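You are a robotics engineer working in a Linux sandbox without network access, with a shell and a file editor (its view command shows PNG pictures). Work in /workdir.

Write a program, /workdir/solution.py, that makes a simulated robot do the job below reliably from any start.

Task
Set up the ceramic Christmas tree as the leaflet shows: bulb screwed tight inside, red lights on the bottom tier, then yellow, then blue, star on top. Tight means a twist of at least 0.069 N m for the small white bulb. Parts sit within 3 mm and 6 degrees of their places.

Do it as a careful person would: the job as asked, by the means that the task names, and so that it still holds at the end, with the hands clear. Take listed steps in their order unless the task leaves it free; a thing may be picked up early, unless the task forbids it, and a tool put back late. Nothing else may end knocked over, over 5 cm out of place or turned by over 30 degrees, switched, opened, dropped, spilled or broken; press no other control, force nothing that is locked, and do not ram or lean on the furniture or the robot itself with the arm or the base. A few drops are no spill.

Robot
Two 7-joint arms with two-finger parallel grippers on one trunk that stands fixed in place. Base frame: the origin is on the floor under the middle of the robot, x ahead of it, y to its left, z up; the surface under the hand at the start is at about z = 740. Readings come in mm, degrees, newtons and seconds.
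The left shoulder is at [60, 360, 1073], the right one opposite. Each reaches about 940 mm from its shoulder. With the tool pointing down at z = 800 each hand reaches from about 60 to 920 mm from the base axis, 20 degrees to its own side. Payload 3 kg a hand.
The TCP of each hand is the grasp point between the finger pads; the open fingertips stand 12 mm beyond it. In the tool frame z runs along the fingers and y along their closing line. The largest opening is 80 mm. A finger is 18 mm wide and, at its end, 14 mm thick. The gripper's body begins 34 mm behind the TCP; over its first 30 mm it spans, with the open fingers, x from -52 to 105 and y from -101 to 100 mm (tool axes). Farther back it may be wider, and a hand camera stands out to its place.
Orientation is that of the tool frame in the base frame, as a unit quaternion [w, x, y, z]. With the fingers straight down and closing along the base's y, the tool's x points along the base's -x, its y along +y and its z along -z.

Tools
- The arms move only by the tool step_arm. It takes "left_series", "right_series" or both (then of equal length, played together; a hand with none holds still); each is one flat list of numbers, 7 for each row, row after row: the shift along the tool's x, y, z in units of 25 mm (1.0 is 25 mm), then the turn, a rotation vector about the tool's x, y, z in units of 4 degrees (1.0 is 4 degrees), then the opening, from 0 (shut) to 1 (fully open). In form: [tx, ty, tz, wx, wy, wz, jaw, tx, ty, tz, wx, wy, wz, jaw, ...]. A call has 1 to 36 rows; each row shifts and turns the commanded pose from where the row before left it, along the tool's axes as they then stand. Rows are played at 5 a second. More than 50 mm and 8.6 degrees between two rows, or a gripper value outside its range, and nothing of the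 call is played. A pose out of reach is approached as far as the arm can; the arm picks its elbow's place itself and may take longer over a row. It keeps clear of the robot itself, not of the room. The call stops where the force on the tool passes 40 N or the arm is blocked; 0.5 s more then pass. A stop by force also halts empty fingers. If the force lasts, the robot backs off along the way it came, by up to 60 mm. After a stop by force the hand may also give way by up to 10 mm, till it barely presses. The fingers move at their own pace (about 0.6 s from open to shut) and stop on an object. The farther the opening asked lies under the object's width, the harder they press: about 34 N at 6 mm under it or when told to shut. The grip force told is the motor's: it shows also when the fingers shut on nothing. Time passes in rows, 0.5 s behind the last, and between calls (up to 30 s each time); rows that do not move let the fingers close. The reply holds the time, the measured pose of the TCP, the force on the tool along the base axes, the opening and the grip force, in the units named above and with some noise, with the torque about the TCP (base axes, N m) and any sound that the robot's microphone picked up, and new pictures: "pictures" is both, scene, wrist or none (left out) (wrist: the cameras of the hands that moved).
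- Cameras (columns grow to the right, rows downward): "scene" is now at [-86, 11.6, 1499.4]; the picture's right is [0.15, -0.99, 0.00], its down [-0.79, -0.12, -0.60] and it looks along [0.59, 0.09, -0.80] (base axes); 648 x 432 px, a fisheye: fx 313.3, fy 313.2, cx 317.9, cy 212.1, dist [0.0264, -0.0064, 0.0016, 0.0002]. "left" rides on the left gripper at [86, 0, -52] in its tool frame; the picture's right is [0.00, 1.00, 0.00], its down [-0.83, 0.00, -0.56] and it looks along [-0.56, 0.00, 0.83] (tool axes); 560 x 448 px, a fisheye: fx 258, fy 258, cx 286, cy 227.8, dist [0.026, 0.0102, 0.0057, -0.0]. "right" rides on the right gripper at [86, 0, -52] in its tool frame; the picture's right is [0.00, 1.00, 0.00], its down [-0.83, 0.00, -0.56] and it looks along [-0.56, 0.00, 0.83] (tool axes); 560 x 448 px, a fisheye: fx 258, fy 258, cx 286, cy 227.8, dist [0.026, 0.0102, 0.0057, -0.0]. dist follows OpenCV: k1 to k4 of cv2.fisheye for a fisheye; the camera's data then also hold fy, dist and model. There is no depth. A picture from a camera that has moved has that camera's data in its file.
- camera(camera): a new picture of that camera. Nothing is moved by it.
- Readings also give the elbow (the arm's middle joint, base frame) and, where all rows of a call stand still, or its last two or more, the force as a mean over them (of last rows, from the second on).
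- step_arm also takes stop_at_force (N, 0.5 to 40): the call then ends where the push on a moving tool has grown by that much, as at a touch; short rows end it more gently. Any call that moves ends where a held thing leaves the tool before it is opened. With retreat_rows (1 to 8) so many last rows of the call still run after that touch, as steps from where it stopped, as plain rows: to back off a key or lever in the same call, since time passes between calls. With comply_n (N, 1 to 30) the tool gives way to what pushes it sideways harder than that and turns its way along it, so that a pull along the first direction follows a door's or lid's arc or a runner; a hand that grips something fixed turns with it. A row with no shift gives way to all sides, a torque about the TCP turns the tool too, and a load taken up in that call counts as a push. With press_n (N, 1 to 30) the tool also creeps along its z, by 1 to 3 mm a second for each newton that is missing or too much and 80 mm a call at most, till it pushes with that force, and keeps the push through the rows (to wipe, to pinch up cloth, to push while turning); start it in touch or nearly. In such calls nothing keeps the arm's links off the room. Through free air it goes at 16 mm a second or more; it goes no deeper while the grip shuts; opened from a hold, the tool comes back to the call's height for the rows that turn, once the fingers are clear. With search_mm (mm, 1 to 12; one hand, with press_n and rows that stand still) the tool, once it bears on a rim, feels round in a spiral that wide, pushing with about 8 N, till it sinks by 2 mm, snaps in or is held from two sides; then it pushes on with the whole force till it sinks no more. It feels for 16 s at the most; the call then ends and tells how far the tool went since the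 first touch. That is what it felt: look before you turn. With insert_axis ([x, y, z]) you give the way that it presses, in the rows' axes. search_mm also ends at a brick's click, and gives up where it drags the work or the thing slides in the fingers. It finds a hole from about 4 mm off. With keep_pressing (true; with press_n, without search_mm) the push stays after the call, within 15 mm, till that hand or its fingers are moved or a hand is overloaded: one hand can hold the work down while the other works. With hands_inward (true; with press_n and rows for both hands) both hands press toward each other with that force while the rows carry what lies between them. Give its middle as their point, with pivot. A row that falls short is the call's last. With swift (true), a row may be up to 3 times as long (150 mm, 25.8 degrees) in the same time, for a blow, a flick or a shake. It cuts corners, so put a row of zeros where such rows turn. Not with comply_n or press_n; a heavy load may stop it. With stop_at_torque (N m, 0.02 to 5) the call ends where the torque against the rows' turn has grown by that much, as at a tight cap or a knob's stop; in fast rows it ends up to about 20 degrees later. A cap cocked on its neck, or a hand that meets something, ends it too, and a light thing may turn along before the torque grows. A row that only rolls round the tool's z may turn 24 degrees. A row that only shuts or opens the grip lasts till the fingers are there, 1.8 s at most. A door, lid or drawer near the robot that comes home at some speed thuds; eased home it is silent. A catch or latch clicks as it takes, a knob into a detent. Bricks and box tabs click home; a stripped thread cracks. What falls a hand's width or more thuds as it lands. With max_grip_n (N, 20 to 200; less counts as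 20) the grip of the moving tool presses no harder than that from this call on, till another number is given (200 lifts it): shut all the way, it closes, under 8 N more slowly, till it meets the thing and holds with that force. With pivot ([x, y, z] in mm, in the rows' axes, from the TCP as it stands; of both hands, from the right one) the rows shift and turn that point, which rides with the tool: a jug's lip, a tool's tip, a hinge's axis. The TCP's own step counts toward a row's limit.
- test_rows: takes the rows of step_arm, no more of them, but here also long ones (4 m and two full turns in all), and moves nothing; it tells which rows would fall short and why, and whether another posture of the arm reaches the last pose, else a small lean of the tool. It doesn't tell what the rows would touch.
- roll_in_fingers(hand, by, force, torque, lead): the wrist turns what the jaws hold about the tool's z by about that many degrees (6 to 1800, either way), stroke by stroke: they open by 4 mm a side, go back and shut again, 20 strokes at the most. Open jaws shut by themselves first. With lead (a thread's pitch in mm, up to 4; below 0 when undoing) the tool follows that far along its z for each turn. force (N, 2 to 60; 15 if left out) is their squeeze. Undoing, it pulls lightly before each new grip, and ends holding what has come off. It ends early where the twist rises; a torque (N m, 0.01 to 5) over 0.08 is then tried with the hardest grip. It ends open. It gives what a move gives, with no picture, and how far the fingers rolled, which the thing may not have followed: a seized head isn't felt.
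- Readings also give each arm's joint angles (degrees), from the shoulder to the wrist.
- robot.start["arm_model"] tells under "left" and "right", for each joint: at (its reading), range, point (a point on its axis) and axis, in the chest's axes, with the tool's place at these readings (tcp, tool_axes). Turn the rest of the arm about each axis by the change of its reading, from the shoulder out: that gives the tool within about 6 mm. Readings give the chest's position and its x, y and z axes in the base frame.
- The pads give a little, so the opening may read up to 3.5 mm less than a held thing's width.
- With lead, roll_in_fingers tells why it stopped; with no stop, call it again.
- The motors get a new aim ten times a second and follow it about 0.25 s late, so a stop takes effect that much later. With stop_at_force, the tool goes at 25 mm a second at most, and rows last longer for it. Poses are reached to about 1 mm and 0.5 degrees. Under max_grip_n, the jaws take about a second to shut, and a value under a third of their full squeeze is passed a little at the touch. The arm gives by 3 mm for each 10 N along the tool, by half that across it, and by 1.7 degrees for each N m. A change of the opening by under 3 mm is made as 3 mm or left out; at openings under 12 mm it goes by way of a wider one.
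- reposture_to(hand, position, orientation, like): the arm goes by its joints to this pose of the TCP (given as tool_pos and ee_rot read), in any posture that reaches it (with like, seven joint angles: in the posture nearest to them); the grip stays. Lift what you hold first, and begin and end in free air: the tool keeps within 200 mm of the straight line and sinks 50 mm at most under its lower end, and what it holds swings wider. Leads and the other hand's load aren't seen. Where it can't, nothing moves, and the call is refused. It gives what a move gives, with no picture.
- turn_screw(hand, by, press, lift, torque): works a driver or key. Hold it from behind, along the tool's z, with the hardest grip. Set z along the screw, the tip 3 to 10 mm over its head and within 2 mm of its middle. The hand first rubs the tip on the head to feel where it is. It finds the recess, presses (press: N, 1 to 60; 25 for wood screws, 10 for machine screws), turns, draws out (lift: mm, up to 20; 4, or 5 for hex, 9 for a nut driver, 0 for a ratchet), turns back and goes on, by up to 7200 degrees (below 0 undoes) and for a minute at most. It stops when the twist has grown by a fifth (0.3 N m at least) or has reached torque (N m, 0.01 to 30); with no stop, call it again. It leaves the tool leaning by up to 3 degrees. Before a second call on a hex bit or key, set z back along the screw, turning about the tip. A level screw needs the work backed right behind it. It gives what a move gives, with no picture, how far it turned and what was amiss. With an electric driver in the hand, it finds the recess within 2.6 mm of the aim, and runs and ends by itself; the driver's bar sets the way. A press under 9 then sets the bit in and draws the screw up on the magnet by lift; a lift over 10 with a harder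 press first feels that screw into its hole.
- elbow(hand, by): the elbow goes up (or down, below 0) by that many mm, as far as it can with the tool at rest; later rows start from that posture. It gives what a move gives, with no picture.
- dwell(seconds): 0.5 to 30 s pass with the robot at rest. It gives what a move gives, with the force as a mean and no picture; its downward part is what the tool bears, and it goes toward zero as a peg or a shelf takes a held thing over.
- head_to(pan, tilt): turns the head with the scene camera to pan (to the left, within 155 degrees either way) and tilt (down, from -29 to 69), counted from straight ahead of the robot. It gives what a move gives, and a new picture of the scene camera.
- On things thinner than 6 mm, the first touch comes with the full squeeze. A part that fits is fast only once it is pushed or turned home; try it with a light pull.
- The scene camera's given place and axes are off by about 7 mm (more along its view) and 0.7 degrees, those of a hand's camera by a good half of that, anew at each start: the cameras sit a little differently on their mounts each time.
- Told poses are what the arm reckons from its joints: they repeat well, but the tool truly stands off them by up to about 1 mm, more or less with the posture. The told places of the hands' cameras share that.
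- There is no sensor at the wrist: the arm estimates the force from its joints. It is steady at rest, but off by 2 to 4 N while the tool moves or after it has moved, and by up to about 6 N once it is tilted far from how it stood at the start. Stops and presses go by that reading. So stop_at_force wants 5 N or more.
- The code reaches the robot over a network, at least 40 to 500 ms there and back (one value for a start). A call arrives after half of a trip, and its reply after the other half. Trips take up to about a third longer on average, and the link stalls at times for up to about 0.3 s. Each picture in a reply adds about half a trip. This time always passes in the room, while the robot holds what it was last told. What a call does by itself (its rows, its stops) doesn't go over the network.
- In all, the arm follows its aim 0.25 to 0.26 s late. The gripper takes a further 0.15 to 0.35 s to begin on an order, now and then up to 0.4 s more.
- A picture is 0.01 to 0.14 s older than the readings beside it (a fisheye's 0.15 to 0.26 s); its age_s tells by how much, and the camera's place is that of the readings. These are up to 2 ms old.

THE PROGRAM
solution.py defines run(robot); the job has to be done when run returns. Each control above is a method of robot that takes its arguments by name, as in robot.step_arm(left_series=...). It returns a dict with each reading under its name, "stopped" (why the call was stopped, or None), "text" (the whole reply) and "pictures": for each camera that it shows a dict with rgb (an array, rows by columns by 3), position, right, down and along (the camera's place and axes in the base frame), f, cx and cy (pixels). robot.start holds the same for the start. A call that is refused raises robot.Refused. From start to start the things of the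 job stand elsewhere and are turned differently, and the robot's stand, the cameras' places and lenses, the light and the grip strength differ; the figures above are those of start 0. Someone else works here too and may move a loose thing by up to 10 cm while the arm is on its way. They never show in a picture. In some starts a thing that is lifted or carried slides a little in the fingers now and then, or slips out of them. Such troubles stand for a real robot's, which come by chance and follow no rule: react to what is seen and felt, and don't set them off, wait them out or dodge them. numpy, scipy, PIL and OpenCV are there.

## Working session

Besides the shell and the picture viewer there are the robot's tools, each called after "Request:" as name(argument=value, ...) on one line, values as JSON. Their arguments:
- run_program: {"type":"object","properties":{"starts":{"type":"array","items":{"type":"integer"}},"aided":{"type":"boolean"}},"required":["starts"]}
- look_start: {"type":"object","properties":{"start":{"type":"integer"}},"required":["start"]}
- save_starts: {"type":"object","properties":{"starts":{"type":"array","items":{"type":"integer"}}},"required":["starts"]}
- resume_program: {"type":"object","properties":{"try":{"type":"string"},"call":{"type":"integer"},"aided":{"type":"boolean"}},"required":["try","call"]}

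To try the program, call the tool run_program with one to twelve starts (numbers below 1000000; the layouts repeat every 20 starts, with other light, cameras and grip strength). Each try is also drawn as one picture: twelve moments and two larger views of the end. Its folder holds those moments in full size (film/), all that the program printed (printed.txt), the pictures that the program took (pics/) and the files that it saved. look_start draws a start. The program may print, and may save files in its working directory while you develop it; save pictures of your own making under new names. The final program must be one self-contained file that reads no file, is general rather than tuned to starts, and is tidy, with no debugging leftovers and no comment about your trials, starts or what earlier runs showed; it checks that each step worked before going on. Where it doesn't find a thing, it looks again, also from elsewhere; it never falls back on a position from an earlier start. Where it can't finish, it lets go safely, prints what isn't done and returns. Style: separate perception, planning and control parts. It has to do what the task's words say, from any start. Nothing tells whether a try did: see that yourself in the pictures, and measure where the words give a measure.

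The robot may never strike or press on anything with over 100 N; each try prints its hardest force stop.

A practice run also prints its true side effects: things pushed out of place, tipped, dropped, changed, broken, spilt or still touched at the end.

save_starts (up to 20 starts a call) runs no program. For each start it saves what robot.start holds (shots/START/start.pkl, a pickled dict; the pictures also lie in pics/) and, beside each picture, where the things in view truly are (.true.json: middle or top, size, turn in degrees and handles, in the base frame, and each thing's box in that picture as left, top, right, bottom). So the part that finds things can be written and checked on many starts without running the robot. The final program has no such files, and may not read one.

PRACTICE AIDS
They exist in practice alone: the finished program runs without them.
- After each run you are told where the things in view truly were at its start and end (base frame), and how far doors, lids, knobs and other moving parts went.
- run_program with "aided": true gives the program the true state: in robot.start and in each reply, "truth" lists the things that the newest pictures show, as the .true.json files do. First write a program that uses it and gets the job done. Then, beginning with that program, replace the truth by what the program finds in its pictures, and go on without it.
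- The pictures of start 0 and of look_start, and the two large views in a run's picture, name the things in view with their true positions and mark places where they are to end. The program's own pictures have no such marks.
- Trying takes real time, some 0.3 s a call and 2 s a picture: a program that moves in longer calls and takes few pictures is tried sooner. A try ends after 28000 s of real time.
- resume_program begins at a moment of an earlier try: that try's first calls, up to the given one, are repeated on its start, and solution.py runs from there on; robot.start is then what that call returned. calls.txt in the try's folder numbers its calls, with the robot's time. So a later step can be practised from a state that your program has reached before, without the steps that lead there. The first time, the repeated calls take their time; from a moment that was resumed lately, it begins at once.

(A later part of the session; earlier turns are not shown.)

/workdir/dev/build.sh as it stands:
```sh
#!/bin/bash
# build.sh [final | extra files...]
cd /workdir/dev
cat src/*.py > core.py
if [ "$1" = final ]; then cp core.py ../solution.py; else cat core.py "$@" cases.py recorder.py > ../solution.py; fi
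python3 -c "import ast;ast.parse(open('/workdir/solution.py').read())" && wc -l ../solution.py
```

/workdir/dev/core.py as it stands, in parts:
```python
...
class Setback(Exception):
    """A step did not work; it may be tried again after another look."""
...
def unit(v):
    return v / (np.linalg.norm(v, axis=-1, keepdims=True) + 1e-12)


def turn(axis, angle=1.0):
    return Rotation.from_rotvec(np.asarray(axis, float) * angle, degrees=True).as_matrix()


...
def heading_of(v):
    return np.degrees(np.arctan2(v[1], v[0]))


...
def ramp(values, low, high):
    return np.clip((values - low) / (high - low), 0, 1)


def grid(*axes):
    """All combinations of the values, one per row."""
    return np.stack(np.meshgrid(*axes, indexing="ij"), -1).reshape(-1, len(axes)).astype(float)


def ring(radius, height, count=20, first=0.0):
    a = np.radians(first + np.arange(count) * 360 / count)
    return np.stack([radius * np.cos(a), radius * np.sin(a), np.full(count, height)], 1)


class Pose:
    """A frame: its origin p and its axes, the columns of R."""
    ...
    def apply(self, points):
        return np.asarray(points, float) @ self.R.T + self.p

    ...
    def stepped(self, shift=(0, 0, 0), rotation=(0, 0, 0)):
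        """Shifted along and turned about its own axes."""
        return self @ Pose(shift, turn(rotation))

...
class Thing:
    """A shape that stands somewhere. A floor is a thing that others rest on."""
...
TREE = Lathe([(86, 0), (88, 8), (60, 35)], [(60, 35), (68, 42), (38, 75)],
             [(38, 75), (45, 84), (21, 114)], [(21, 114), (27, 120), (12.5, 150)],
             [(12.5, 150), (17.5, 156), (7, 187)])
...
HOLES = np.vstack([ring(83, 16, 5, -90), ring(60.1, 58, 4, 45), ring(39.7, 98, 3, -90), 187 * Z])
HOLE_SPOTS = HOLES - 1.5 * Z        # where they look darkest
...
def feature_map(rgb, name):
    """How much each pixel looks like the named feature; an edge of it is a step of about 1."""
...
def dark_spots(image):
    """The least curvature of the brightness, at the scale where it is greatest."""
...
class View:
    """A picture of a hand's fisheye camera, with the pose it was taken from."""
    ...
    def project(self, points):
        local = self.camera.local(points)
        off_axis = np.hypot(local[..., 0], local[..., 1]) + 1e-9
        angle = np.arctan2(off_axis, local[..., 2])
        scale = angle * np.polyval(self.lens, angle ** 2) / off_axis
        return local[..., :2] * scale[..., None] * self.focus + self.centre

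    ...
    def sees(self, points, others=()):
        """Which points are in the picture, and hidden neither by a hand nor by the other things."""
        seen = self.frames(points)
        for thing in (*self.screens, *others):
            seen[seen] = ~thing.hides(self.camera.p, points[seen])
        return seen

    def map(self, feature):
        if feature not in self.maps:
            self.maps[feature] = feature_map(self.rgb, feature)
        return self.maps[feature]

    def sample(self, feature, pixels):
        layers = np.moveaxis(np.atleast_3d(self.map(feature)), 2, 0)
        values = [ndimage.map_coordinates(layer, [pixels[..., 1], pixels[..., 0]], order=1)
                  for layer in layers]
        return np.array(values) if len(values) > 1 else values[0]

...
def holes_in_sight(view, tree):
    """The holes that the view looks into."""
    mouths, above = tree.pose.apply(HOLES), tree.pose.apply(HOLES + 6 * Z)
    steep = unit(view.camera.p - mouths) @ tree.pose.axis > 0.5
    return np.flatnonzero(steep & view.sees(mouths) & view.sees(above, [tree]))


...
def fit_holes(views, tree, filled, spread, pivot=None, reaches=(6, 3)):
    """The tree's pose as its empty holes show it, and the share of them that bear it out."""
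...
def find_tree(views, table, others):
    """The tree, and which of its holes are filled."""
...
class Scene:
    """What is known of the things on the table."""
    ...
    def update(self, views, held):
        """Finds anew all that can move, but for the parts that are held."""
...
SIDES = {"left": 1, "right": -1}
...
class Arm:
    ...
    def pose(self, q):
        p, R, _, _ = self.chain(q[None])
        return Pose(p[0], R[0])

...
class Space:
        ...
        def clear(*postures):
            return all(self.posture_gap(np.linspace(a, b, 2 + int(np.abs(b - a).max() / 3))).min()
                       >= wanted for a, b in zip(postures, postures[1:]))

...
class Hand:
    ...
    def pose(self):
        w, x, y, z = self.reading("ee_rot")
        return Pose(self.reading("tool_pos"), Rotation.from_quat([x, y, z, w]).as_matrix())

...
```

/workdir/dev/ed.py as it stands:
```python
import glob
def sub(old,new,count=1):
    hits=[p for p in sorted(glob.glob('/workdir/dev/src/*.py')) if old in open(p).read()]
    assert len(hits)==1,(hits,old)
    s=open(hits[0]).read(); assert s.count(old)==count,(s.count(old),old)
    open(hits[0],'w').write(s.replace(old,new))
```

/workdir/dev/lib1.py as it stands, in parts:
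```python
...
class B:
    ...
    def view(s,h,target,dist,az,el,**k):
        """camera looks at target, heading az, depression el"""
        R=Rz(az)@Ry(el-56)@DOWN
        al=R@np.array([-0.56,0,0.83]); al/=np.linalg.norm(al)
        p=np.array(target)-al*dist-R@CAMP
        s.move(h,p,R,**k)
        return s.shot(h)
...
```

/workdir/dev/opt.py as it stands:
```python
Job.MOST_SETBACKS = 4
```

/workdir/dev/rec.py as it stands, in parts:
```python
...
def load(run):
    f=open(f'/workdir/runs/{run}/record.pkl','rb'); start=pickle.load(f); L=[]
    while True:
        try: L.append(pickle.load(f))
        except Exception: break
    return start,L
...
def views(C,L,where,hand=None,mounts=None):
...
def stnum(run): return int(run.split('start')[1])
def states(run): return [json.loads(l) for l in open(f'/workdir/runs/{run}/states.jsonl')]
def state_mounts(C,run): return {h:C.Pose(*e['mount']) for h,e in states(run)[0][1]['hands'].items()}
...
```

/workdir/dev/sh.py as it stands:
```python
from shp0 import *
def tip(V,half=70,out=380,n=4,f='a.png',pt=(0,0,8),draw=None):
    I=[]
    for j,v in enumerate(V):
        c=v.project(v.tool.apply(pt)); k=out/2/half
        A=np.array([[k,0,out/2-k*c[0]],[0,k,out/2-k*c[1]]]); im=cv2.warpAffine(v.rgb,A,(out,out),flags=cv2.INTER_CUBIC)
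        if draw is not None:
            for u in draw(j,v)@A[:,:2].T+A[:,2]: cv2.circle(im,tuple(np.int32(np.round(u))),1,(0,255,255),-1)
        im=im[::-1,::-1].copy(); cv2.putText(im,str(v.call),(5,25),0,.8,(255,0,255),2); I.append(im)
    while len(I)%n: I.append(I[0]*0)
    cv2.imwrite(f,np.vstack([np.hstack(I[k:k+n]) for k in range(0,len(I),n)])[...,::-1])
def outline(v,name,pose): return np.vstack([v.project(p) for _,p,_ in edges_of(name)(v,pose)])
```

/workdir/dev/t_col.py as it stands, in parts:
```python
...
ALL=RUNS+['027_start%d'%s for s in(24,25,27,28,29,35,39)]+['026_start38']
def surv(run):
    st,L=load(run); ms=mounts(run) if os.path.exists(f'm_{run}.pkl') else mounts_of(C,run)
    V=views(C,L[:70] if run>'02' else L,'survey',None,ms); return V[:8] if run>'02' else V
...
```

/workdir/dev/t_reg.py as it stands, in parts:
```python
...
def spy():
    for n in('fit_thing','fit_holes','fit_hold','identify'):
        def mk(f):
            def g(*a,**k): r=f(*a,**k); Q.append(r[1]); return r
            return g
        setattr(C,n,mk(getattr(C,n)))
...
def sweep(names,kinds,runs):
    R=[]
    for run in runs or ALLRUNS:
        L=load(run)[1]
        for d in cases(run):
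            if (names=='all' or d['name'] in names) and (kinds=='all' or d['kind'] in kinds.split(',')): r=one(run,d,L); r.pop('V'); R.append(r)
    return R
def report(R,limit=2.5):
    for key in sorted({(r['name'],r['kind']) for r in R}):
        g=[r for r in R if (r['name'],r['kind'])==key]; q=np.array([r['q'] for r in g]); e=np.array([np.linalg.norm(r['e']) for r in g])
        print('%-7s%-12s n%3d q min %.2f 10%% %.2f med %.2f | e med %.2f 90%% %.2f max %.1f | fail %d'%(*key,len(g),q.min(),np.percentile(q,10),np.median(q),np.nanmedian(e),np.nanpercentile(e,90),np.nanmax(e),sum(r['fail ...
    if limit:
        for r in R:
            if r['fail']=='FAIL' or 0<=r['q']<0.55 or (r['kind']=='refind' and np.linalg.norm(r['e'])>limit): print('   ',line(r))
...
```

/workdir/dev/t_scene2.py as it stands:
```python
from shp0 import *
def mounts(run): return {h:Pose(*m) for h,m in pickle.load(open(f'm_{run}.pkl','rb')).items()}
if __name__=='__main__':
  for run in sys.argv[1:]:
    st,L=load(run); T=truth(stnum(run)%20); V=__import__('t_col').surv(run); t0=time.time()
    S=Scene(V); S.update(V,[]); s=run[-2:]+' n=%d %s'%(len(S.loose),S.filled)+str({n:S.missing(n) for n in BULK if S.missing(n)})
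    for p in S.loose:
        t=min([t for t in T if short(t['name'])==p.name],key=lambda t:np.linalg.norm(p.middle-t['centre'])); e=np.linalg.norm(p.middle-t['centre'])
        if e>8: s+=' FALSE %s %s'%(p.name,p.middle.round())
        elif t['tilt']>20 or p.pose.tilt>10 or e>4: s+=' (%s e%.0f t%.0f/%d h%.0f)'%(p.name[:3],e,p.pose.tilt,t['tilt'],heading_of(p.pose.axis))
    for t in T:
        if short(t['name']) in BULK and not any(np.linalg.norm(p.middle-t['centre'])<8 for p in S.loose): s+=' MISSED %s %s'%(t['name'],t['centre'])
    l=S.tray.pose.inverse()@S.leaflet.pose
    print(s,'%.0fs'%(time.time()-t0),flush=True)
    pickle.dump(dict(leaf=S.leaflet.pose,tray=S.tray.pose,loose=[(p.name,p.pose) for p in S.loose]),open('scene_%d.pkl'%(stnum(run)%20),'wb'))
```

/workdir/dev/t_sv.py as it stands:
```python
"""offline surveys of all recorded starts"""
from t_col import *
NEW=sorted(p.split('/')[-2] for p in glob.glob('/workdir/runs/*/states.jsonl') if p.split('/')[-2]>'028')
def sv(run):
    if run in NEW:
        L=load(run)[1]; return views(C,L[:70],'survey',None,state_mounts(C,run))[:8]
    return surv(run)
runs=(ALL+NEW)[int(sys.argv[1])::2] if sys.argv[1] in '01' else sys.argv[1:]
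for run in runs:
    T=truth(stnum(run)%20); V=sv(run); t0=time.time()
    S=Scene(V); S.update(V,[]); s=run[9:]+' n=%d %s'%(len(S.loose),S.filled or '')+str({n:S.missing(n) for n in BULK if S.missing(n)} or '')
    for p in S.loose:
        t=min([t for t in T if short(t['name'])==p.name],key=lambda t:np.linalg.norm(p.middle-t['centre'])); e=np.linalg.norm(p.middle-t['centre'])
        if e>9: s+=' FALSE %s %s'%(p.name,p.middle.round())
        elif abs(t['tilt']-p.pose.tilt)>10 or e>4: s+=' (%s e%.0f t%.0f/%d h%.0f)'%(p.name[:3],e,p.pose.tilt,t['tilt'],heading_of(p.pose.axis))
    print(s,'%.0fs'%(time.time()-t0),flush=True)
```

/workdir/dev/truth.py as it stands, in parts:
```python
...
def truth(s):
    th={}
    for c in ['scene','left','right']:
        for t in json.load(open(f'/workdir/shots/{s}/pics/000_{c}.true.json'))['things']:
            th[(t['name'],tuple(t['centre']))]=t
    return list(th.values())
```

View /workdir/dev/a.png

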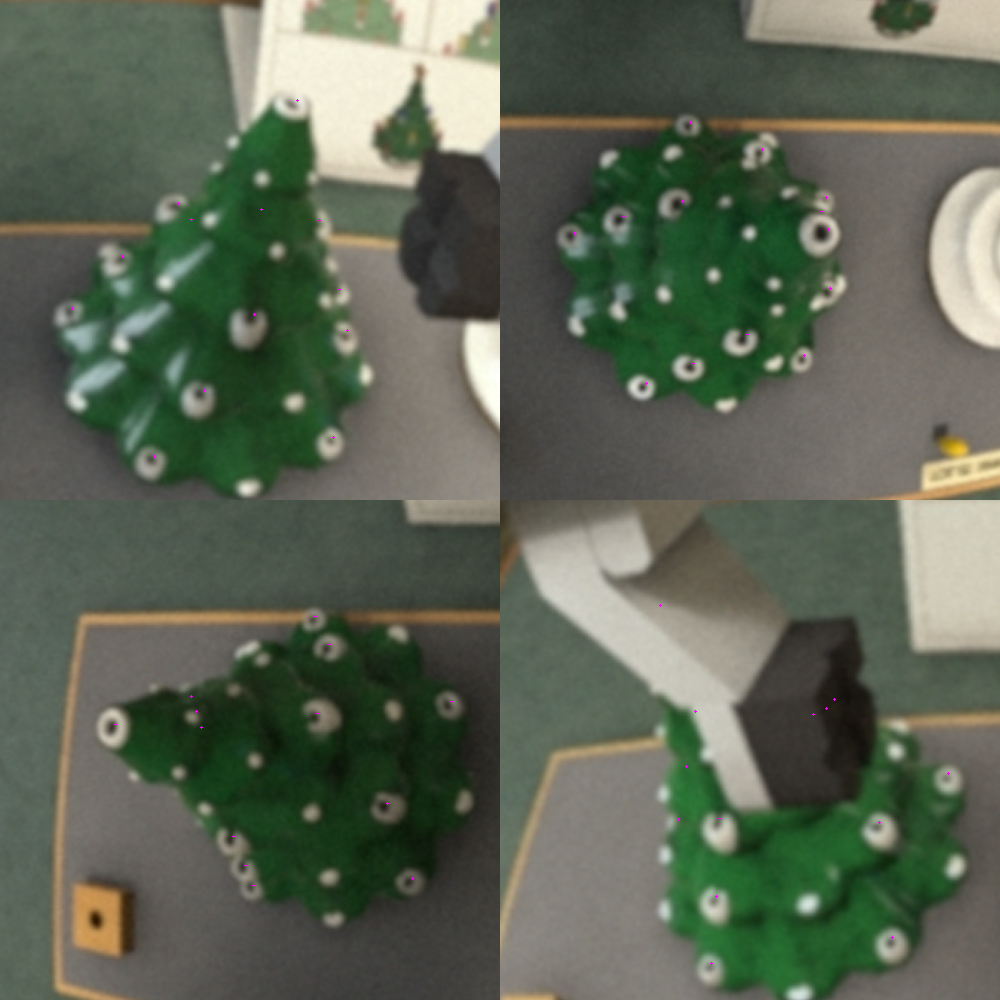

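```bash
cd /workdir/dev; cat > surveys.py <<'EOF'
from t_col import *
NEW=sorted(p.split('/')[-2] for p in glob.glob('/workdir/runs/*/log.txt') if p.split('/')[-2]>'028')
def new_mounts(run):
    if os.path.exists(f'/workdir/runs/{run}/states.jsonl'): return state_mounts(C,run)
    return mounts(run)
def sv(run):
    if run in NEW:
        L=load(run)[1]; return views(C,L[:70],'survey',None,new_mounts(run))[:8]
    return surv(run)
def chosen(): return (ALL+NEW)[int(sys.argv[1])::2] if sys.argv[1] in '01' else sys.argv[1:]
EOF
python3 - <<'EOF'
s=open('/workdir/dev/t_sv.py').read()
s='from surveys import *\n'+s[s.index('for run in runs'):].replace('in runs','in chosen()')
open('/workdir/dev/t_sv.py','w').write(s)
EOF
cat > t_yaw.py <<'EOF'
from surveys import *
for run in chosen():
    V=sv(run); t=[t for t in truth(stnum(run)%20) if 'ceramic' in t['name']][0]
    tree=Thing('tree',TREE,Pose((*t['centre'][:2],749),turn(Z,t['yaw'])).stepped((0,-2,0)))
    tree.pose,q=fit_holes(V,tree,set(),(3,3,2,.5,.5,2))
    def stats(tree):
        out=[]
        for v in V:
            for k in holes_in_sight(v,tree):
                p=tree.pose.apply(HOLE_SPOTS[k]); u=v.project(p)+grid(*[np.arange(-1.5,1.6,.5)]*2)
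                out.append((np.linalg.norm(p-v.camera.p),v.sample('hole',u).max(),unit(v.camera.p-p)[2],k))
        return np.array(out)
    a=stats(tree); b=np.vstack([stats(Thing('tree',TREE,tree.pose.stepped(rotation=r*Z))) for r in (120,-120,72,-72,180,144,-144)]); b=b[b[:,3]<12]
    n=a[:,0]<400
    print(run[9:],'q%.2f'%q,len(a),n.sum(),'near',np.percentile(a[n,1],[10,30,50]).round(2),'far',np.percentile(a[~n,1],[10,30,50]).round(2) if (~n).any() else '','| wrong',np.percentile(b[:,1],[50,70]).round(2),[(round((a[:,1]>th).mean(),2).item(),round((b[:,1]>th).mean(),2).item()) for th in (.1,.2,.35)],flush=True)
EOF
export OMP_NUM_THREADS=1 OPENBLAS_NUM_THREADS=1
(python3 t_yaw.py 0 > o1.txt 2>&1 & python3 t_yaw.py 1 > o2.txt 2>&1; wait); cat o1.txt o2.txt | sort
```

```text
20 q0.73 44 20 near [0.76 0.9  1.08] far [-0.36  0.07  0.44] | wrong [0.22 0.53] [(0.82, 0.6), (0.8, 0.52), (0.77, 0.43)]
21 q0.67 41 24 near [0.43 0.6  0.74] far [-0.57 -0.18  0.15] | wrong [0.14 0.4 ] [(0.8, 0.54), (0.73, 0.44), (0.68, 0.33)]
22 q0.63 48 22 near [0.7  0.9  1.11] far [-0.29 -0.12  0.13] | wrong [0.14 0.43] [(0.75, 0.56), (0.71, 0.44), (0.67, 0.34)]
23 q0.74 59 36 near [0.7  1.   1.19] far [-0.39 -0.28 -0.19] | wrong [0.13 0.55] [(0.78, 0.56), (0.78, 0.46), (0.78, 0.39)]
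24 q0.60 51 20 near [0.51 0.83 1.01] far [-0.39  0.01  0.24] | wrong [0.21 0.49] [(0.76, 0.58), (0.73, 0.5), (0.63, 0.39)]
25 q0.61 49 15 near [0.67 0.93 1.07] far [-0.46 -0.29  0.26] | wrong [0.15 0.47] [(0.67, 0.55), (0.65, 0.48), (0.63, 0.37)]
26 q0.52 58 20 near [0.5  0.65 0.76] far [-0.38 -0.09  0.15] | wrong [0.13 0.35] [(0.67, 0.51), (0.67, 0.46), (0.52, 0.3)]
27 q0.77 56 31 near [0.81 1.01 1.18] far [-0.49 -0.41  0.14] | wrong [0.18 0.59] [(0.79, 0.56), (0.77, 0.48), (0.77, 0.4)]
28 q0.60 62 27 near [0.34 0.54 0.69] far [-0.39  0.12  0.23] | wrong [0.19 0.39] [(0.82, 0.56), (0.77, 0.49), (0.61, 0.35)]
29 q0.55 50 22 near [0.34 0.59 0.66] far [-0.37 -0.17  0.05] | wrong [0.14 0.37] [(0.7, 0.55), (0.68, 0.45), (0.56, 0.32)]
30 q0.54 53 20 near [0.56 0.73 0.85] far [-0.33 -0.02  0.11] | wrong [0.12 0.4 ] [(0.72, 0.52), (0.66, 0.46), (0.55, 0.33)]
31 q0.75 69 35 near [0.51 0.75 0.82] far [-0.36  0.37  0.69] | wrong [0.26 0.64] [(0.91, 0.63), (0.9, 0.55), (0.83, 0.44)]
32 q0.57 40 13 near [0.67 0.98 1.13] far [-0.46 -0.03  0.23] | wrong [0.13 0.45] [(0.7, 0.55), (0.68, 0.46), (0.6, 0.34)]
33 q0.67 57 28 near [0.55 0.63 0.82] far [-0.38 -0.26 -0.03] | wrong [0.1  0.45] [(0.72, 0.5), (0.72, 0.42), (0.67, 0.35)]
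34 q0.74 66 31 near [0.61 0.86 1.1 ] far [-0.38  0.3   0.62] | wrong [0.25 0.62] [(0.89, 0.61), (0.86, 0.53), (0.8, 0.45)]
35 q0.47 59 30 near [0.21 0.48 0.62] far [-0.28 -0.1   0.04] | wrong [0.12 0.38] [(0.69, 0.51), (0.61, 0.42), (0.51, 0.32)]
36 q0.71 56 28 near [0.63 1.   1.23] far [-0.36 -0.06  0.41] | wrong [0.14 0.55] [(0.79, 0.58), (0.77, 0.46), (0.75, 0.4)]
37 q0.73 64 33 near [0.6  0.83 1.11] far [-0.53  0.24  0.53] | wrong [0.24 0.6 ] [(0.86, 0.64), (0.84, 0.54), (0.77, 0.43)]
38 q0.70 61 36 near [0.62 0.82 1.  ] far [-0.33 -0.16  0.27] | wrong [0.19 0.55] [(0.84, 0.59), (0.8, 0.49), (0.7, 0.38)]
39 q0.61 56 24 near [0.45 0.58 0.67] far [-0.28 -0.1   0.14] | wrong [0.12 0.41] [(0.73, 0.53), (0.66, 0.43), (0.61, 0.33)]
46 q0.62 60 25 near [0.4  0.66 0.78] far [-0.46 -0.01  0.29] | wrong [0.15 0.49] [(0.75, 0.54), (0.72, 0.45), (0.65, 0.37)]
50 q0.54 56 17 near [0.48 0.63 0.68] far [-0.5  -0.12  0.21] | wrong [0.15 0.4 ] [(0.7, 0.54), (0.66, 0.46), (0.57, 0.34)]
55 q0.39 56 25 near [0.24 0.37 0.42] far [-0.35 -0.17 -0.03] | wrong [0.07 0.3 ] [(0.55, 0.45), (0.54, 0.38), (0.39, 0.26)]
58 q0.63 63 34 near [0.58 0.77 0.93] far [-0.34 -0.2  -0.05] | wrong [0.13 0.45] [(0.71, 0.52), (0.68, 0.44), (0.63, 0.34)]
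```

```bash
cd /workdir/dev; python3 - <<'EOF'
from ed import sub
sub('''    """The holes that the view looks into."""
    mouths, above = tree.pose.apply(HOLES), tree.pose.apply(HOLES + 6 * Z)
    steep = unit(view.camera.p - mouths) @ tree.pose.axis > 0.5
    return np.flatnonzero(steep & view.sees(mouths) & view.sees(above, [tree]))
''','''    """The holes that the view looks into, from near enough to make them out."""
    mouths, above = tree.pose.apply(HOLES), tree.pose.apply(HOLES + 6 * Z)
    steep = unit(view.camera.p - mouths) @ tree.pose.axis > 0.5
    near = np.linalg.norm(view.camera.p - mouths, axis=1) < 420
    return np.flatnonzero(steep & near & view.sees(mouths) & view.sees(above, [tree]))
''')
sub("values.max() < 0.35 or","values.max() < 0.2 or")
EOF
./build.sh devlog.py opt.py
cat > t_yaw2.py <<'EOF'
from surveys import *
_f=C.fit_holes; R=[]
def fh(*a,**k):
    r=_f(*a,**k); R.append((round(r[1],2),round(heading_of(r[0].R[:,0])))); return r
C.fit_holes=fh
for run in chosen():
    V=sv(run); t=[t for t in truth(stnum(run)%20) if 'ceramic' in t['name']][0]; R.clear()
    S=Scene(V); tree,f=find_tree(V,S.height,[S.leaflet])
    print(run[9:],t['yaw'],(tree.middle-t['centre']).round(1),' '.join('%.2f@%d'%r for r in sorted(R)[::-1]),flush=True)
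EOF
export OMP_NUM_THREADS=1 OPENBLAS_NUM_THREADS=1
(python3 t_yaw2.py 0 > o1.txt 2>&1 & python3 t_yaw2.py 1 > o2.txt 2>&1; wait); cat o1.txt o2.txt | sort; python3 t_sv.py 029_start55
```

```text
2290 ../solution.py
20 27.0 [-1.1  1.9  1.2] 0.93@27 0.52@171 0.50@99 0.43@145
21 -101.0 [1.9 0.4 1.1] 0.90@-101 0.52@43 0.45@140 0.25@-9
22 71.0 [-2.5  0.9  2. ] 0.92@71 0.46@-19 0.44@161 0.44@-171
23 97.0 [-1.9 -0.4  1.6] 0.95@97 0.49@169 0.44@-120 0.42@-23
24 -45.0 [0.6 1.4 1. ] 1.00@-45 0.50@74 0.44@-135 0.38@-163
25 -169.0 [-1.1 -0.3  1.6] 0.95@-169 0.50@-79 0.45@-97 0.43@119
26 1.0 [-0.7  1.8  1. ] 0.81@1 0.44@145 0.41@73 0.28@-90
27 12.0 [-0.8  1.5  1.6] 1.00@12 0.46@130 0.44@-107 0.40@156
28 89.0 [-3.3 -1.2  1.3] 0.85@89 0.47@178 0.33@-31 0.26@-154
29 -22.0 [-0.3  1.5  2.6] 0.92@-23 0.48@-142 0.44@67 0.20@4
30 66.0 [-1.9  0.7  1.1] 1.00@66 0.50@-24 0.46@156 0.46@-53
31 77.0 [-1.6 -0.2  1. ] 0.92@77 0.49@-42 0.49@-139 0.47@167
32 102.0 [-3.  -1.   3.2] 0.88@102 0.50@-142 0.39@-42 0.38@-169
33 -101.0 [ 3.2 -0.2  1.1] 1.00@-101 0.47@169 0.47@18 0.46@140
34 59.0 [-1.6  1.2  1.4] 0.93@59 0.52@-157 0.50@-85 0.45@149
35 25.0 [0.1 2.8 1.3] 0.91@25 0.42@115 0.33@144 0.26@-6
36 -110.0 [ 1.5 -0.6  1.8] 0.91@-109 0.55@132 0.48@-38 0.40@9
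37 -89.0 [1.6 0.5 1. ] 0.92@-89 0.49@55 0.46@127 0.42@-161
38 -104.0 [ 1.2 -1.2  1.6] 1.00@-104 0.49@15 0.47@166 0.42@137
39 -179.0 [ 0.5 -0.6  1.5] 0.93@-179 0.54@-61 0.43@63 0.40@-89
46 1.0 [-0.8  1.9  1.2] 0.87@1 0.45@91 0.41@73 0.35@-90
50 66.0 [-2.  -0.4  0.4] 0.86@66 0.47@156 0.42@-24 0.32@-174
55 25.0 [-1.7  2.2  1.4] 0.74@25 0.31@143 0.31@-94 0.20@-22
58 -104.0 [1.6 1.  0.9] 0.95@-104 0.47@166 0.45@16 0.42@137
55 n=14  25s
```

```bash
cd /workdir/dev; python3 - <<'EOF'
from ed import sub
sub('''    if quality < 0.5:
        raise Setback("the tree's holes''','''    if quality < 0.58:
        raise Setback("the tree's holes''')
EOF
./build.sh devlog.py opt.py
cat > t_cast.py <<'EOF'
from surveys import *
for run in ALL+NEW:
    V=sv(run); s=run[9:]
    for h in SIDES:
        W=[v for v in V if v.side==h]; a=[];sh=[]
        for v in W:
            u=v.project(v.tool.apply(grid([14.3],np.arange(-60,61,10),[-38.5]))); a.append(v.sample('colour',u).mean(1))
        d=pickle.load(open('scene_%d.pkl'%(stnum(run)%20),'rb')); f=[]
        for v in W:
            p=d['tray'].apply(grid(np.arange(-110,111,20),np.arange(-400,401,20),[0])); p=p[v.sees(p)]
            if len(p): f.append(v.sample('colour',v.project(p)).T)
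            g=np.float32(v.rgb).mean(2); G=lambda s:np.hypot(*np.gradient(cv2.GaussianBlur(g,(0,0),s))); g1,g2=G(.5),G(2); m=g2>np.percentile(g2,98); sh.append(np.percentile(g1[m],90)/np.percentile(g2[m],90))
        r,g,b=np.median(np.vstack(f),0); s+=' | felt %3.0f w%+.2f c%+.2f sharp %.2f'%(np.exp(g)-8,r-g,b-g,np.mean(sh))
    print(s)
EOF
python3 t_cast.py
```

```text
2290 ../solution.py
20 | felt 101 w+0.10 c-0.16 sharp 2.11 | felt 123 w+0.14 c-0.17 sharp 2.11
21 | felt 106 w+0.05 c-0.14 sharp 1.80 | felt 145 w+0.09 c-0.15 sharp 2.00
22 | felt 110 w+0.11 c-0.17 sharp 2.10 | felt 113 w+0.12 c-0.17 sharp 2.12
23 | felt 106 w+0.14 c-0.16 sharp 2.38 | felt 135 w+0.10 c-0.12 sharp 2.12
26 | felt  93 w+0.09 c-0.16 sharp 2.03 | felt 128 w+0.12 c-0.15 sharp 1.81
30 | felt 111 w+0.12 c-0.18 sharp 1.91 | felt 119 w+0.14 c-0.15 sharp 2.24
31 | felt 115 w+0.08 c-0.10 sharp 1.88 | felt 140 w+0.09 c-0.09 sharp 2.39
32 | felt 108 w+0.10 c-0.16 sharp 2.34 | felt 129 w+0.11 c-0.14 sharp 1.95
33 | felt 107 w+0.04 c-0.12 sharp 1.99 | felt 129 w+0.07 c-0.12 sharp 1.86
34 | felt 108 w+0.10 c-0.16 sharp 2.29 | felt 124 w+0.13 c-0.14 sharp 2.16
36 | felt 104 w+0.08 c-0.19 sharp 2.38 | felt 120 w+0.12 c-0.15 sharp 2.30
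37 | felt 106 w+0.15 c-0.16 sharp 2.33 | felt 112 w+0.11 c-0.14 sharp 2.24
24 | felt 113 w+0.08 c-0.16 sharp 2.32 | felt 126 w+0.09 c-0.11 sharp 2.17
25 | felt 104 w+0.15 c-0.22 sharp 2.30 | felt 128 w+0.12 c-0.16 sharp 1.82
27 | felt 104 w+0.07 c-0.16 sharp 2.29 | felt 129 w+0.11 c-0.14 sharp 1.88
28 | felt 104 w+0.04 c-0.13 sharp 1.89 | felt 128 w+0.06 c-0.12 sharp 2.29
29 | felt 101 w+0.09 c-0.18 sharp 1.94 | felt 121 w+0.10 c-0.15 sharp 1.99
35 | felt 124 w+0.14 c-0.17 sharp 1.82 | felt 133 w+0.07 c-0.15 sharp 2.20
39 | felt  95 w+0.13 c-0.18 sharp 1.95 | felt 106 w+0.08 c-0.12 sharp 2.42
38 | felt 111 w+0.10 c-0.17 sharp 2.16 | felt 136 w+0.10 c-0.13 sharp 2.32
50 | felt  99 w+0.08 c-0.14 sharp 1.99 | felt 126 w+0.10 c-0.13 sharp 2.28
58 | felt 105 w+0.09 c-0.15 sharp 2.11 | felt 123 w+0.10 c-0.16 sharp 2.12
46 | felt  99 w+0.10 c-0.19 sharp 2.12 | felt 122 w+0.12 c-0.18 sharp 2.10
55 | felt 104 w+0.05 c-0.15 sharp 1.68 | felt 122 w+0.13 c-0.15 sharp 2.08
```

```bash
cd /workdir/dev; cat > aug.py <<'EOF'
import os,numpy as np,cv2,core as C
def install(mode):
    init=C.View.__init__; rng=np.random.default_rng(0)
    gain,blur,noise={'warm':((1.06*1.2,1.2,.93*1.2),1.0,2),'cold':((.93*.75,.75,1.07*.75),1.0,3),'blur':((1,1,1),1.3,2)}[mode]
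    def new(s,*a):
        init(s,*a); s.rgb=np.uint8(np.clip(cv2.GaussianBlur(np.float32(s.rgb),(0,0),blur)*gain+rng.normal(0,noise,s.rgb.shape),0,255))
    C.View.__init__=new
EOF
cat > t_aug.py <<'EOF'
from t_reg import *
import aug; spy(); aug.install(sys.argv[1]); report(sweep('all','all',sys.argv[2:]),3.6)
EOF
export OMP_NUM_THREADS=1 OPENBLAS_NUM_THREADS=1
(python3 t_aug.py warm 029_start46 028_start50 > o1.txt 2>&1 & python3 t_aug.py cold 029_start46 028_start50 > o2.txt 2>&1; wait); grep -v Warn o1.txt | grep -E "^ |fail [1-9]|tree|star"; echo;  grep -v Warn o2.txt| grep -E "^ |fail [1-9]|tree|star"
```

```text
star   accept       n  1 q min 0.72 10% 0.72 med 0.72 | e med 1.20 90% 1.20 max 1.2 | fail 0
star   confirm      n  6 q min 0.55 10% 0.59 med 0.67 | e med 2.39 90% 3.63 max 4.7 | fail 0
star   follow_hold  n  2 q min 0.54 10% 0.55 med 0.55 | e med 1.42 90% 1.50 max 1.5 | fail 0
star   refind       n  6 q min 0.73 10% 0.74 med 0.77 | e med 1.91 90% 2.63 max 3.3 | fail 0
star   refine       n  6 q min 0.30 10% 0.31 med 0.40 | e med 1.93 90% 2.47 max 2.5 | fail 0
tree   refind       n 43 q min 0.67 10% 0.75 med 1.00 | e med 2.68 90% 3.28 max 3.4 | fail 0
    29_46 273 follow_hold yellow q0.45 e[-0.7 -0.  -0.3] t0/0  hole
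    29_46 347 search_hold yellow q0.50 e[ 0.3 -0.5  0.1] t48/48 
    29_46 473 confirm star q0.55 e[-0.5  0.5 -0.7] t2/0 
    29_46 477 refine star q0.40 e[ 0.6  2.2 -1. ] t1/0 
    29_46 484 follow_hold star q0.54 e[-1.5 -0.3  0.2] t1/0 
    28_50 62 follow_hold bulb q0.54 e[-0.5  0.4  1.7] t2/1 
    28_50 150 follow_hold red q0.50 e[-0.7 -0.2  0.7] t0/0  hole
    28_50 177 follow_hold red q0.42 e[-0.4  0.2  0.8] t0/1  hole
    28_50 284 refind yellow q0.92 e[ 4.3 -0.5 -0.3] t90/90 
    28_50 355 follow_hold yellow q0.44 e[-1.  -0.8  0.5] t1/0  hole
    28_50 550 refine star q0.41 e[-1.3  0.8 -0.2] t1/0 
    28_50 623 refine star q0.30 e[-1.4  1.5 -0.4] t2/0 
    28_50 659 refine star q0.40 e[-1.3  1.  -0.4] t1/0 
    28_50 732 refine star q0.46 e[-0.8  0.2 -0.5] t0/0 
    28_50 805 refine star q0.31 e[-1.5  1.8 -0.6] t1/0 

star   accept       n  1 q min 0.63 10% 0.63 med 0.63 | e med 1.20 90% 1.20 max 1.2 | fail 0
star   confirm      n  6 q min 0.56 10% 0.57 med 0.64 | e med 2.73 90% 3.54 max 4.0 | fail 0
star   follow_hold  n  2 q min 0.46 10% 0.47 med 0.50 | e med 1.88 90% 1.94 max 2.0 | fail 0
star   refind       n  6 q min 0.66 10% 0.67 med 0.70 | e med 1.36 90% 2.97 max 3.5 | fail 0
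star   refine       n  6 q min 0.34 10% 0.34 med 0.38 | e med 1.93 90% 2.47 max 2.5 | fail 0
tree   refind       n 43 q min 0.60 10% 0.75 med 1.00 | e med 2.71 90% 3.31 max 3.5 | fail 0
    29_46 197 follow_hold red q0.47 e[-0.1  0.2  0.5] t0/0  hole
    29_46 282 refind yellow q0.83 e[3.3 0.1 2.7] t0/0 
    29_46 299 follow_hold yellow q0.48 e[-0.9  0.4 -0.1] t0/0  hole
    29_46 347 search_hold yellow q0.43 e[ 0.4 -0.5  0.2] t48/48 
    29_46 432 follow_hold blue q0.43 e[-0.4  1.   0.6] t0/0  hole
    29_46 477 refine star q0.37 e[ 0.6  2.2 -1. ] t1/0 
    29_46 484 follow_hold star q0.53 e[-1.8 -0.2  0.1] t1/0 
    29_46 487 follow_hold star q0.46 e[-1.8 -0.1 -0.7] t0/1  hole
    28_50 51 refind bulb q0.80 e[2.1 2.2 1.9] t85/88 
    28_50 177 follow_hold red q0.50 e[-0.7  0.2  0.7] t0/1  hole
    28_50 273 follow_hold red q0.53 e[-1.5 -1.1  1. ] t0/0  hole
    28_50 284 refind yellow q0.88 e[ 4.5 -0.4 -0.3] t90/90 
    28_50 437 search_hold yellow q0.52 e[ 0.2 -0.3  0.6] t83/83 
    28_50 550 refine star q0.39 e[-1.3  0.8 -0.2] t1/0 
    28_50 623 refine star q0.34 e[-1.4  1.5 -0.4] t2/0 
    28_50 659 refine star q0.40 e[-1.3  1.  -0.4] t1/0 
    28_50 732 refine star q0.46 e[-0.8  0.2 -0.5] t0/0 
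    28_50 805 refine star q0.35 e[-1.5  1.8 -0.6] t1/0 
```

```bash
cd /workdir/dev; awk '$1>=300 && $1<=362' ../runs/029_start46/log.txt | cut -c1-120; cat > t_sva.py <<'EOF'
import sys,aug; aug.install(sys.argv.pop(1))
exec(open('t_sv.py').read().replace("    S=Scene(V); S.update(V,[]);","    try: S=Scene(V); S.update(V,[])\n    except Setback as e: print(run,e); continue\n   "))
EOF
export OMP_NUM_THREADS=1 OPENBLAS_NUM_THREADS=1
(python3 t_sva.py warm 0 > o1.txt 2>&1 & python3 t_sva.py cold 1 > o2.txt 2>&1; wait); cat o1.txt; echo; cat o2.txt
```

```text
 303   616    accepted 6 q0.95
 303   616 TAKE yellow right g1 (569,-2,767) t0 s-0.2
 312   632    confirm yellow d(-1.0,2.5,0.0) t0.4 q0.97 err(-1.8,1.3,0.9) tt0
 313   633    refind yellow d(0.3,-0.8,0.6) t0.1 q0.90 err(-1.4,0.5,1.6) tt0
 315   636    feel short (-0.0,0.4,-0.3) dF(0.1,0.5,-0.1)
 316   637    refine yellow d(-0.5,0.6,-1.4) t0.3 q0.76 err(-2.0,1.0,0.1) tt0
 317   639    grasp w10.8 off(-0.1,-0.0,1.2) a0.3
 319   642  INSERT
 326   653    refind tree d(-0.3,-0.2,-0.1) t0.0 q1.00 err(-0.9,1.1,1.9) tt0
 326   653    follow (0.9,-0.0,0.9) q0.82
 328   656    feel short (0.6,0.3,4.2) dF(0.6,-1.1,-1.4)
 330   659  STATION
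 347   690    hold change (-0.9,0.0,0.9,-0.0,-1.7,-0.0) q0.87
 353   699    refind tree d(-0.1,0.6,0.0) t0.0 q1.00 err(-1.0,2.7,1.9) tt0
 353   699    follow (0.0,-0.1,0.4) q0.85
 355   702    feel short (0.4,0.2,-0.1) dF(0.2,0.4,0.8)
 356   704    follow (0.4,-0.4,-0.3) q0.61
 360   709    accepted 5 q0.89
 360   709 TAKE yellow right g1 (519,-34,767) t0 s-0.2
20 n=14  19s
22 n=14  (yel e2 t12/0 h-109) 20s
015_start26 the tree's holes are not to be seen
015_start31 the tree's holes are not to be seen
015_start33 the tree's holes are not to be seen
36 n=14  (bul e5 t88/90 h85) 22s
027_start24 the tree's holes are not to be seen
27 n=14  22s
027_start29 the tree's holes are not to be seen
027_start39 the tree's holes are not to be seen
028_start50 the tree's holes are not to be seen
029_start46 the tree's holes are not to be seen

014_start21 the tree's holes are not to be seen
23 n=14  22s
015_start30 the tree's holes are not to be seen
015_start32 the tree's holes are not to be seen
015_start34 the tree's holes are not to be seen
37 n=14  (red e6 t0/0 h-180) (blu e1 t91/102 h23) 25s
027_start25 the tree's holes are not to be seen
027_start28 the tree's holes are not to be seen
027_start35 the tree's holes are not to be seen
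38 n=14  (red e1 t80/90 h165) 26s
028_start58 the tree's holes are not to be seen
029_start55 the tree's holes are not to be seen
```

```bash
cd /workdir/dev; cat > t_yaw3.py <<'EOF'
from surveys import *
import aug; aug.install(sys.argv.pop(1))
def collar(V,tree):
    out=[]
    for v in V:
        r,g,b=v.map('colour').transpose(2,0,1); v.maps['collar']=ramp(r-g,-0.55,-0.1)*ramp(g,3.8,4.6)
        for k in holes_in_sight(v,tree):
            out.append(v.sample('collar',v.project(tree.pose.apply(HOLES[k]+ring(4,-1,8)))).mean())
    return np.mean(out)
_f=C.fit_holes; R=[]
def fh(*a,**k):
    r=_f(*a,**k); R.append((round(r[1],2),collar(a[0],a[1]),round(heading_of(r[0].R[:,0])))); return r
C.fit_holes=fh
for run in chosen():
    V=sv(run); t=[t for t in truth(stnum(run)%20) if 'ceramic' in t['name']][0]; R.clear()
    S=Scene(V)
    try: find_tree(V,S.height,[S.leaflet])
    except Setback: pass
    print(run[9:],t['yaw'],' '.join('%.2f/%.2f@%d'%r for r in sorted(R)[::-1]),flush=True)
EOF
export OMP_NUM_THREADS=1 OPENBLAS_NUM_THREADS=1
(python3 t_yaw3.py warm 0 > o1.txt 2>&1 & python3 t_yaw3.py cold 1 > o2.txt 2>&1; wait); cat o1.txt; echo; cat o2.txt
```

```text
20 27.0 0.86/0.95@27 0.43/0.56@-93 0.39/0.62@145 0.31/0.48@-144
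22 71.0 0.88/0.93@71 0.46/0.64@-19 0.32/0.50@-48 0.30/0.54@-172
26 1.0 0.30/0.45@-170 0.27/0.31@156 0.20/0.49@12 0.20/0.44@171
31 77.0 0.36/0.59@-42 0.26/0.55@-164 0.25/0.29@104 0.24/0.44@-113
33 -101.0 0.34/0.48@140 0.32/0.31@-74 0.26/0.41@17 0.22/0.44@88
36 -110.0 0.82/0.88@-109 0.45/0.52@132 0.30/0.33@-31 0.16/0.42@10
24 -45.0 0.31/0.57@-162 0.21/0.49@73 0.20/0.39@-146 0.12/0.33@-18
27 12.0 0.94/0.95@12 0.44/0.57@-108 0.39/0.62@102 0.37/0.53@130
29 -22.0 0.33/0.45@77 0.30/0.48@-141 0.20/0.34@5 0.16/0.54@-10
39 -179.0 0.41/0.57@-61 0.31/0.33@154 0.22/0.48@64 0.17/0.37@-26
50 66.0 0.32/0.52@-174 0.30/0.57@-51 0.26/0.38@90 0.14/0.31@42
46 1.0 0.57/0.51@-117 0.32/0.41@-170 0.29/0.37@156 0.24/0.47@118

21 -101.0 0.48/0.82@-101 0.34/0.38@140 0.28/0.30@69 0.10/0.27@-39
23 97.0 0.79/0.78@97 0.38/0.44@-173 0.38/0.37@-144 0.35/0.36@-23
30 66.0 0.33/0.43@-174 0.31/0.44@-53 0.12/0.39@-32 0.09/0.22@-93
32 102.0 0.44/0.24@-142 0.38/0.32@-169 0.20/0.09@77 0.12/0.24@-33
34 59.0 0.33/0.40@-60 0.32/0.43@178 0.18/0.12@89 0.11/0.14@-93
37 -89.0 0.75/0.75@-89 0.41/0.38@29 0.35/0.39@153 0.31/0.20@-116
25 -169.0 0.43/0.41@73 0.27/0.35@-49 0.25/0.18@-13 0.22/0.16@164
28 89.0 0.30/0.31@-31 0.23/0.32@-153 0.17/0.23@60 0.12/0.26@-66
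35 25.0 0.24/0.38@140 0.20/0.29@-5 0.19/0.39@-94 0.13/0.29@-29
38 -104.0 0.68/0.84@-104 0.39/0.41@14 0.35/0.42@137 0.21/0.28@100
58 -104.0 0.38/0.38@137 0.35/0.38@15 0.28/0.21@-79 0.16/0.15@-129
55 25.0 0.20/0.21@50 0.16/0.29@141 0.14/0.29@-36 0.13/0.33@-22
```

```bash
cd /workdir/dev; python3 - <<'EOF'
from ed import sub
sub('''    if name in ("hole", "near hole"):
        spots = dark_spots(np.exp(np.minimum(red, green))) / 15
        return spots if name == "hole" else cv2.dilate(spots, np.ones((5, 5)))
''','''    if name == "collar":
        return cv2.GaussianBlur(ramp(warm, -0.55, -0.1) * ramp(green, 3.8, 4.6), (0, 0), 2)
    if name == "hole":
        return dark_spots(np.exp(np.minimum(red, green))) / 15
    if name == "near hole":
        spots = cv2.dilate(feature_map(rgb, "hole").clip(0, 1), np.ones((5, 5)))
        return 0.35 * spots + 0.65 * feature_map(rgb, "collar")
''')
sub('''view.sample("near hole", view.project(mouths)).clip(0, 1),''','''view.sample("near hole", view.project(mouths)),''')
sub('''        tree.pose, quality = fit_holes(views, tree, filled, (3, 3, 2, 0.5, 0.5, 2))
        return quality''','''        collars = [view.sample("collar", view.project(pose.apply(HOLES[holes_in_sight(view, tree)])))
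                   for view in views]
        tree.pose, quality = fit_holes(views, tree, filled, (3, 3, 2, 0.5, 0.5, 2))
        quality = max(quality, np.concatenate([*collars, [0]]).mean())
        return quality''')
EOF
./build.sh devlog.py opt.py
cat > t_yaw3.py <<'EOF'
from surveys import *
import aug; m=sys.argv.pop(1)
if m!='no': aug.install(m)
_max=max; R=[]
def mx(*a,**k):
    if len(a)==1 and isinstance(a[0],map):
        a=(list(a[0]),)
        if len(a[0][0])==3: R.extend((q,heading_of(t.pose.R[:,0])) for q,t,f in a[0])
    return _max(*a,**k)
C.max=mx
for run in chosen():
    V=sv(run); t=[t for t in truth(stnum(run)%20) if 'ceramic' in t['name']][0]; R.clear()
    S=Scene(V)
    try: e=(find_tree(V,S.height,[S.leaflet])[0].middle-t['centre']).round()
    except Setback: e='FAIL'
    print(run[9:],t['yaw'],' '.join('%.2f@%d'%r for r in sorted(R)[::-1][:3]),e,flush=True)
EOF
export OMP_NUM_THREADS=1 OPENBLAS_NUM_THREADS=1
(python3 t_yaw3.py warm 0 > o1.txt 2>&1 & python3 t_yaw3.py cold 1 > o2.txt 2>&1; wait); paste o1.txt o2.txt; (python3 t_yaw3.py no 0 > o1.txt 2>&1 & python3 t_yaw3.py no 1 > o2.txt 2>&1; wait); paste o1.txt o2.txt
```

```text
2297 ../solution.py
20 27.0 0.90@26 0.73@-63 0.72@-153 [-1.  2.  1.]	21 -101.0 0.75@-101 0.59@78 0.44@118 [2. 0. 1.]
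22 71.0 0.88@70 0.71@-109 0.62@160 [-2.  1.  2.]	23 97.0 0.80@96 0.58@-83 0.46@-119 [-2. -0.  1.]
26 1.0 0.86@0 0.73@-178 0.62@90 [-1.  2.  1.]	30 66.0 0.77@65 0.63@-114 0.52@-24 [-2.  1.  1.]
31 77.0 0.93@77 0.73@167 0.72@-102 [-2. -0.  1.]	32 102.0 0.71@101 0.50@-78 0.41@-41 [-3. -1.  3.]
33 -101.0 0.88@-101 0.71@78 0.66@-11 [ 3. -0.  1.]	34 59.0 0.71@58 0.52@-120 0.44@-31 [-2.  1.  2.]
36 -110.0 0.82@-109 0.66@70 0.61@-19 [ 2. -1.  2.]	37 -89.0 0.76@-88 0.54@91 0.53@-179 [2. 0. 1.]
24 -45.0 0.87@-45 0.70@134 0.67@-135 [1. 1. 1.]	25 -169.0 0.67@-168 0.55@11 0.41@-96 [-1. -0.  2.]
27 12.0 0.94@11 0.71@-168 0.64@-78 [-1.  2.  1.]	28 89.0 0.70@88 0.55@-91 0.47@177 [-3. -1.  1.]
29 -22.0 0.88@-22 0.76@156 0.65@-113 [-0.  1.  3.]	35 25.0 0.86@25 0.74@-155 0.58@-119 [-0.  3.  2.]
39 -179.0 0.90@-179 0.80@0 0.67@91 [ 0. -0.  2.]	38 -104.0 0.76@-104 0.63@76 0.49@166 [ 1. -1.  2.]
50 66.0 0.89@66 0.69@-116 0.63@-19 [-2. -0.  0.]	58 -104.0 0.70@-103 0.58@76 0.47@-13 [2. 1. 1.]
46 1.0 0.86@0 0.75@-179 0.63@90 [-1.  2.  1.]	55 25.0 0.72@25 0.64@-154 0.50@116 [-1.  3.  2.]
20 27.0 0.93@26 0.62@-153 0.54@-45 [-1.  2.  1.]	21 -101.0 0.90@-100 0.69@78 0.59@-11 [2. 0. 1.]
22 71.0 0.96@70 0.62@-109 0.53@160 [-2.  1.  2.]	23 97.0 0.95@96 0.64@-83 0.52@-47 [-2. -0.  2.]
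26 1.0 0.85@0 0.67@-179 0.49@72 [-1.  2.  1.]	30 66.0 1.00@65 0.69@-114 0.64@-24 [-2.  1.  1.]
31 77.0 0.92@77 0.67@-102 0.66@167 [-2. -0.  1.]	32 102.0 0.88@101 0.62@-77 0.43@-41 [-3. -1.  3.]
33 -101.0 1.00@-101 0.63@78 0.56@-11 [ 3. -0.  1.]	34 59.0 0.93@59 0.57@149 0.55@-30 [-2.  1.  1.]
36 -110.0 0.91@-109 0.56@70 0.49@-19 [ 1. -1.  2.]	37 -89.0 0.92@-88 0.65@-178 0.61@91 [2. 1. 1.]
24 -45.0 1.00@-45 0.61@134 0.59@-135 [1. 1. 1.]	25 -169.0 0.95@-168 0.63@11 0.47@-24 [-1. -0.  2.]
27 12.0 1.00@11 0.59@-168 0.52@101 [-1.  2.  2.]	28 89.0 0.88@88 0.66@-91 0.59@178 [-3. -1.  1.]
29 -22.0 0.92@-22 0.65@157 0.56@-113 [-0.  2.  3.]	35 25.0 0.91@24 0.80@-155 0.69@115 [0. 3. 1.]
39 -179.0 0.93@-179 0.70@0 0.55@90 [ 0. -1.  1.]	38 -104.0 1.00@-103 0.70@75 0.59@166 [ 1. -1.  2.]
50 66.0 0.87@66 0.64@-114 0.53@-24 [-2. -0.  0.]	58 -104.0 0.95@-103 0.66@76 0.56@166 [2. 1. 1.]
46 1.0 0.87@0 0.66@-179 0.48@-71 [-1.  2.  1.]	55 25.0 0.84@24 0.76@-155 0.63@114 [-2.  2.  1.]
```

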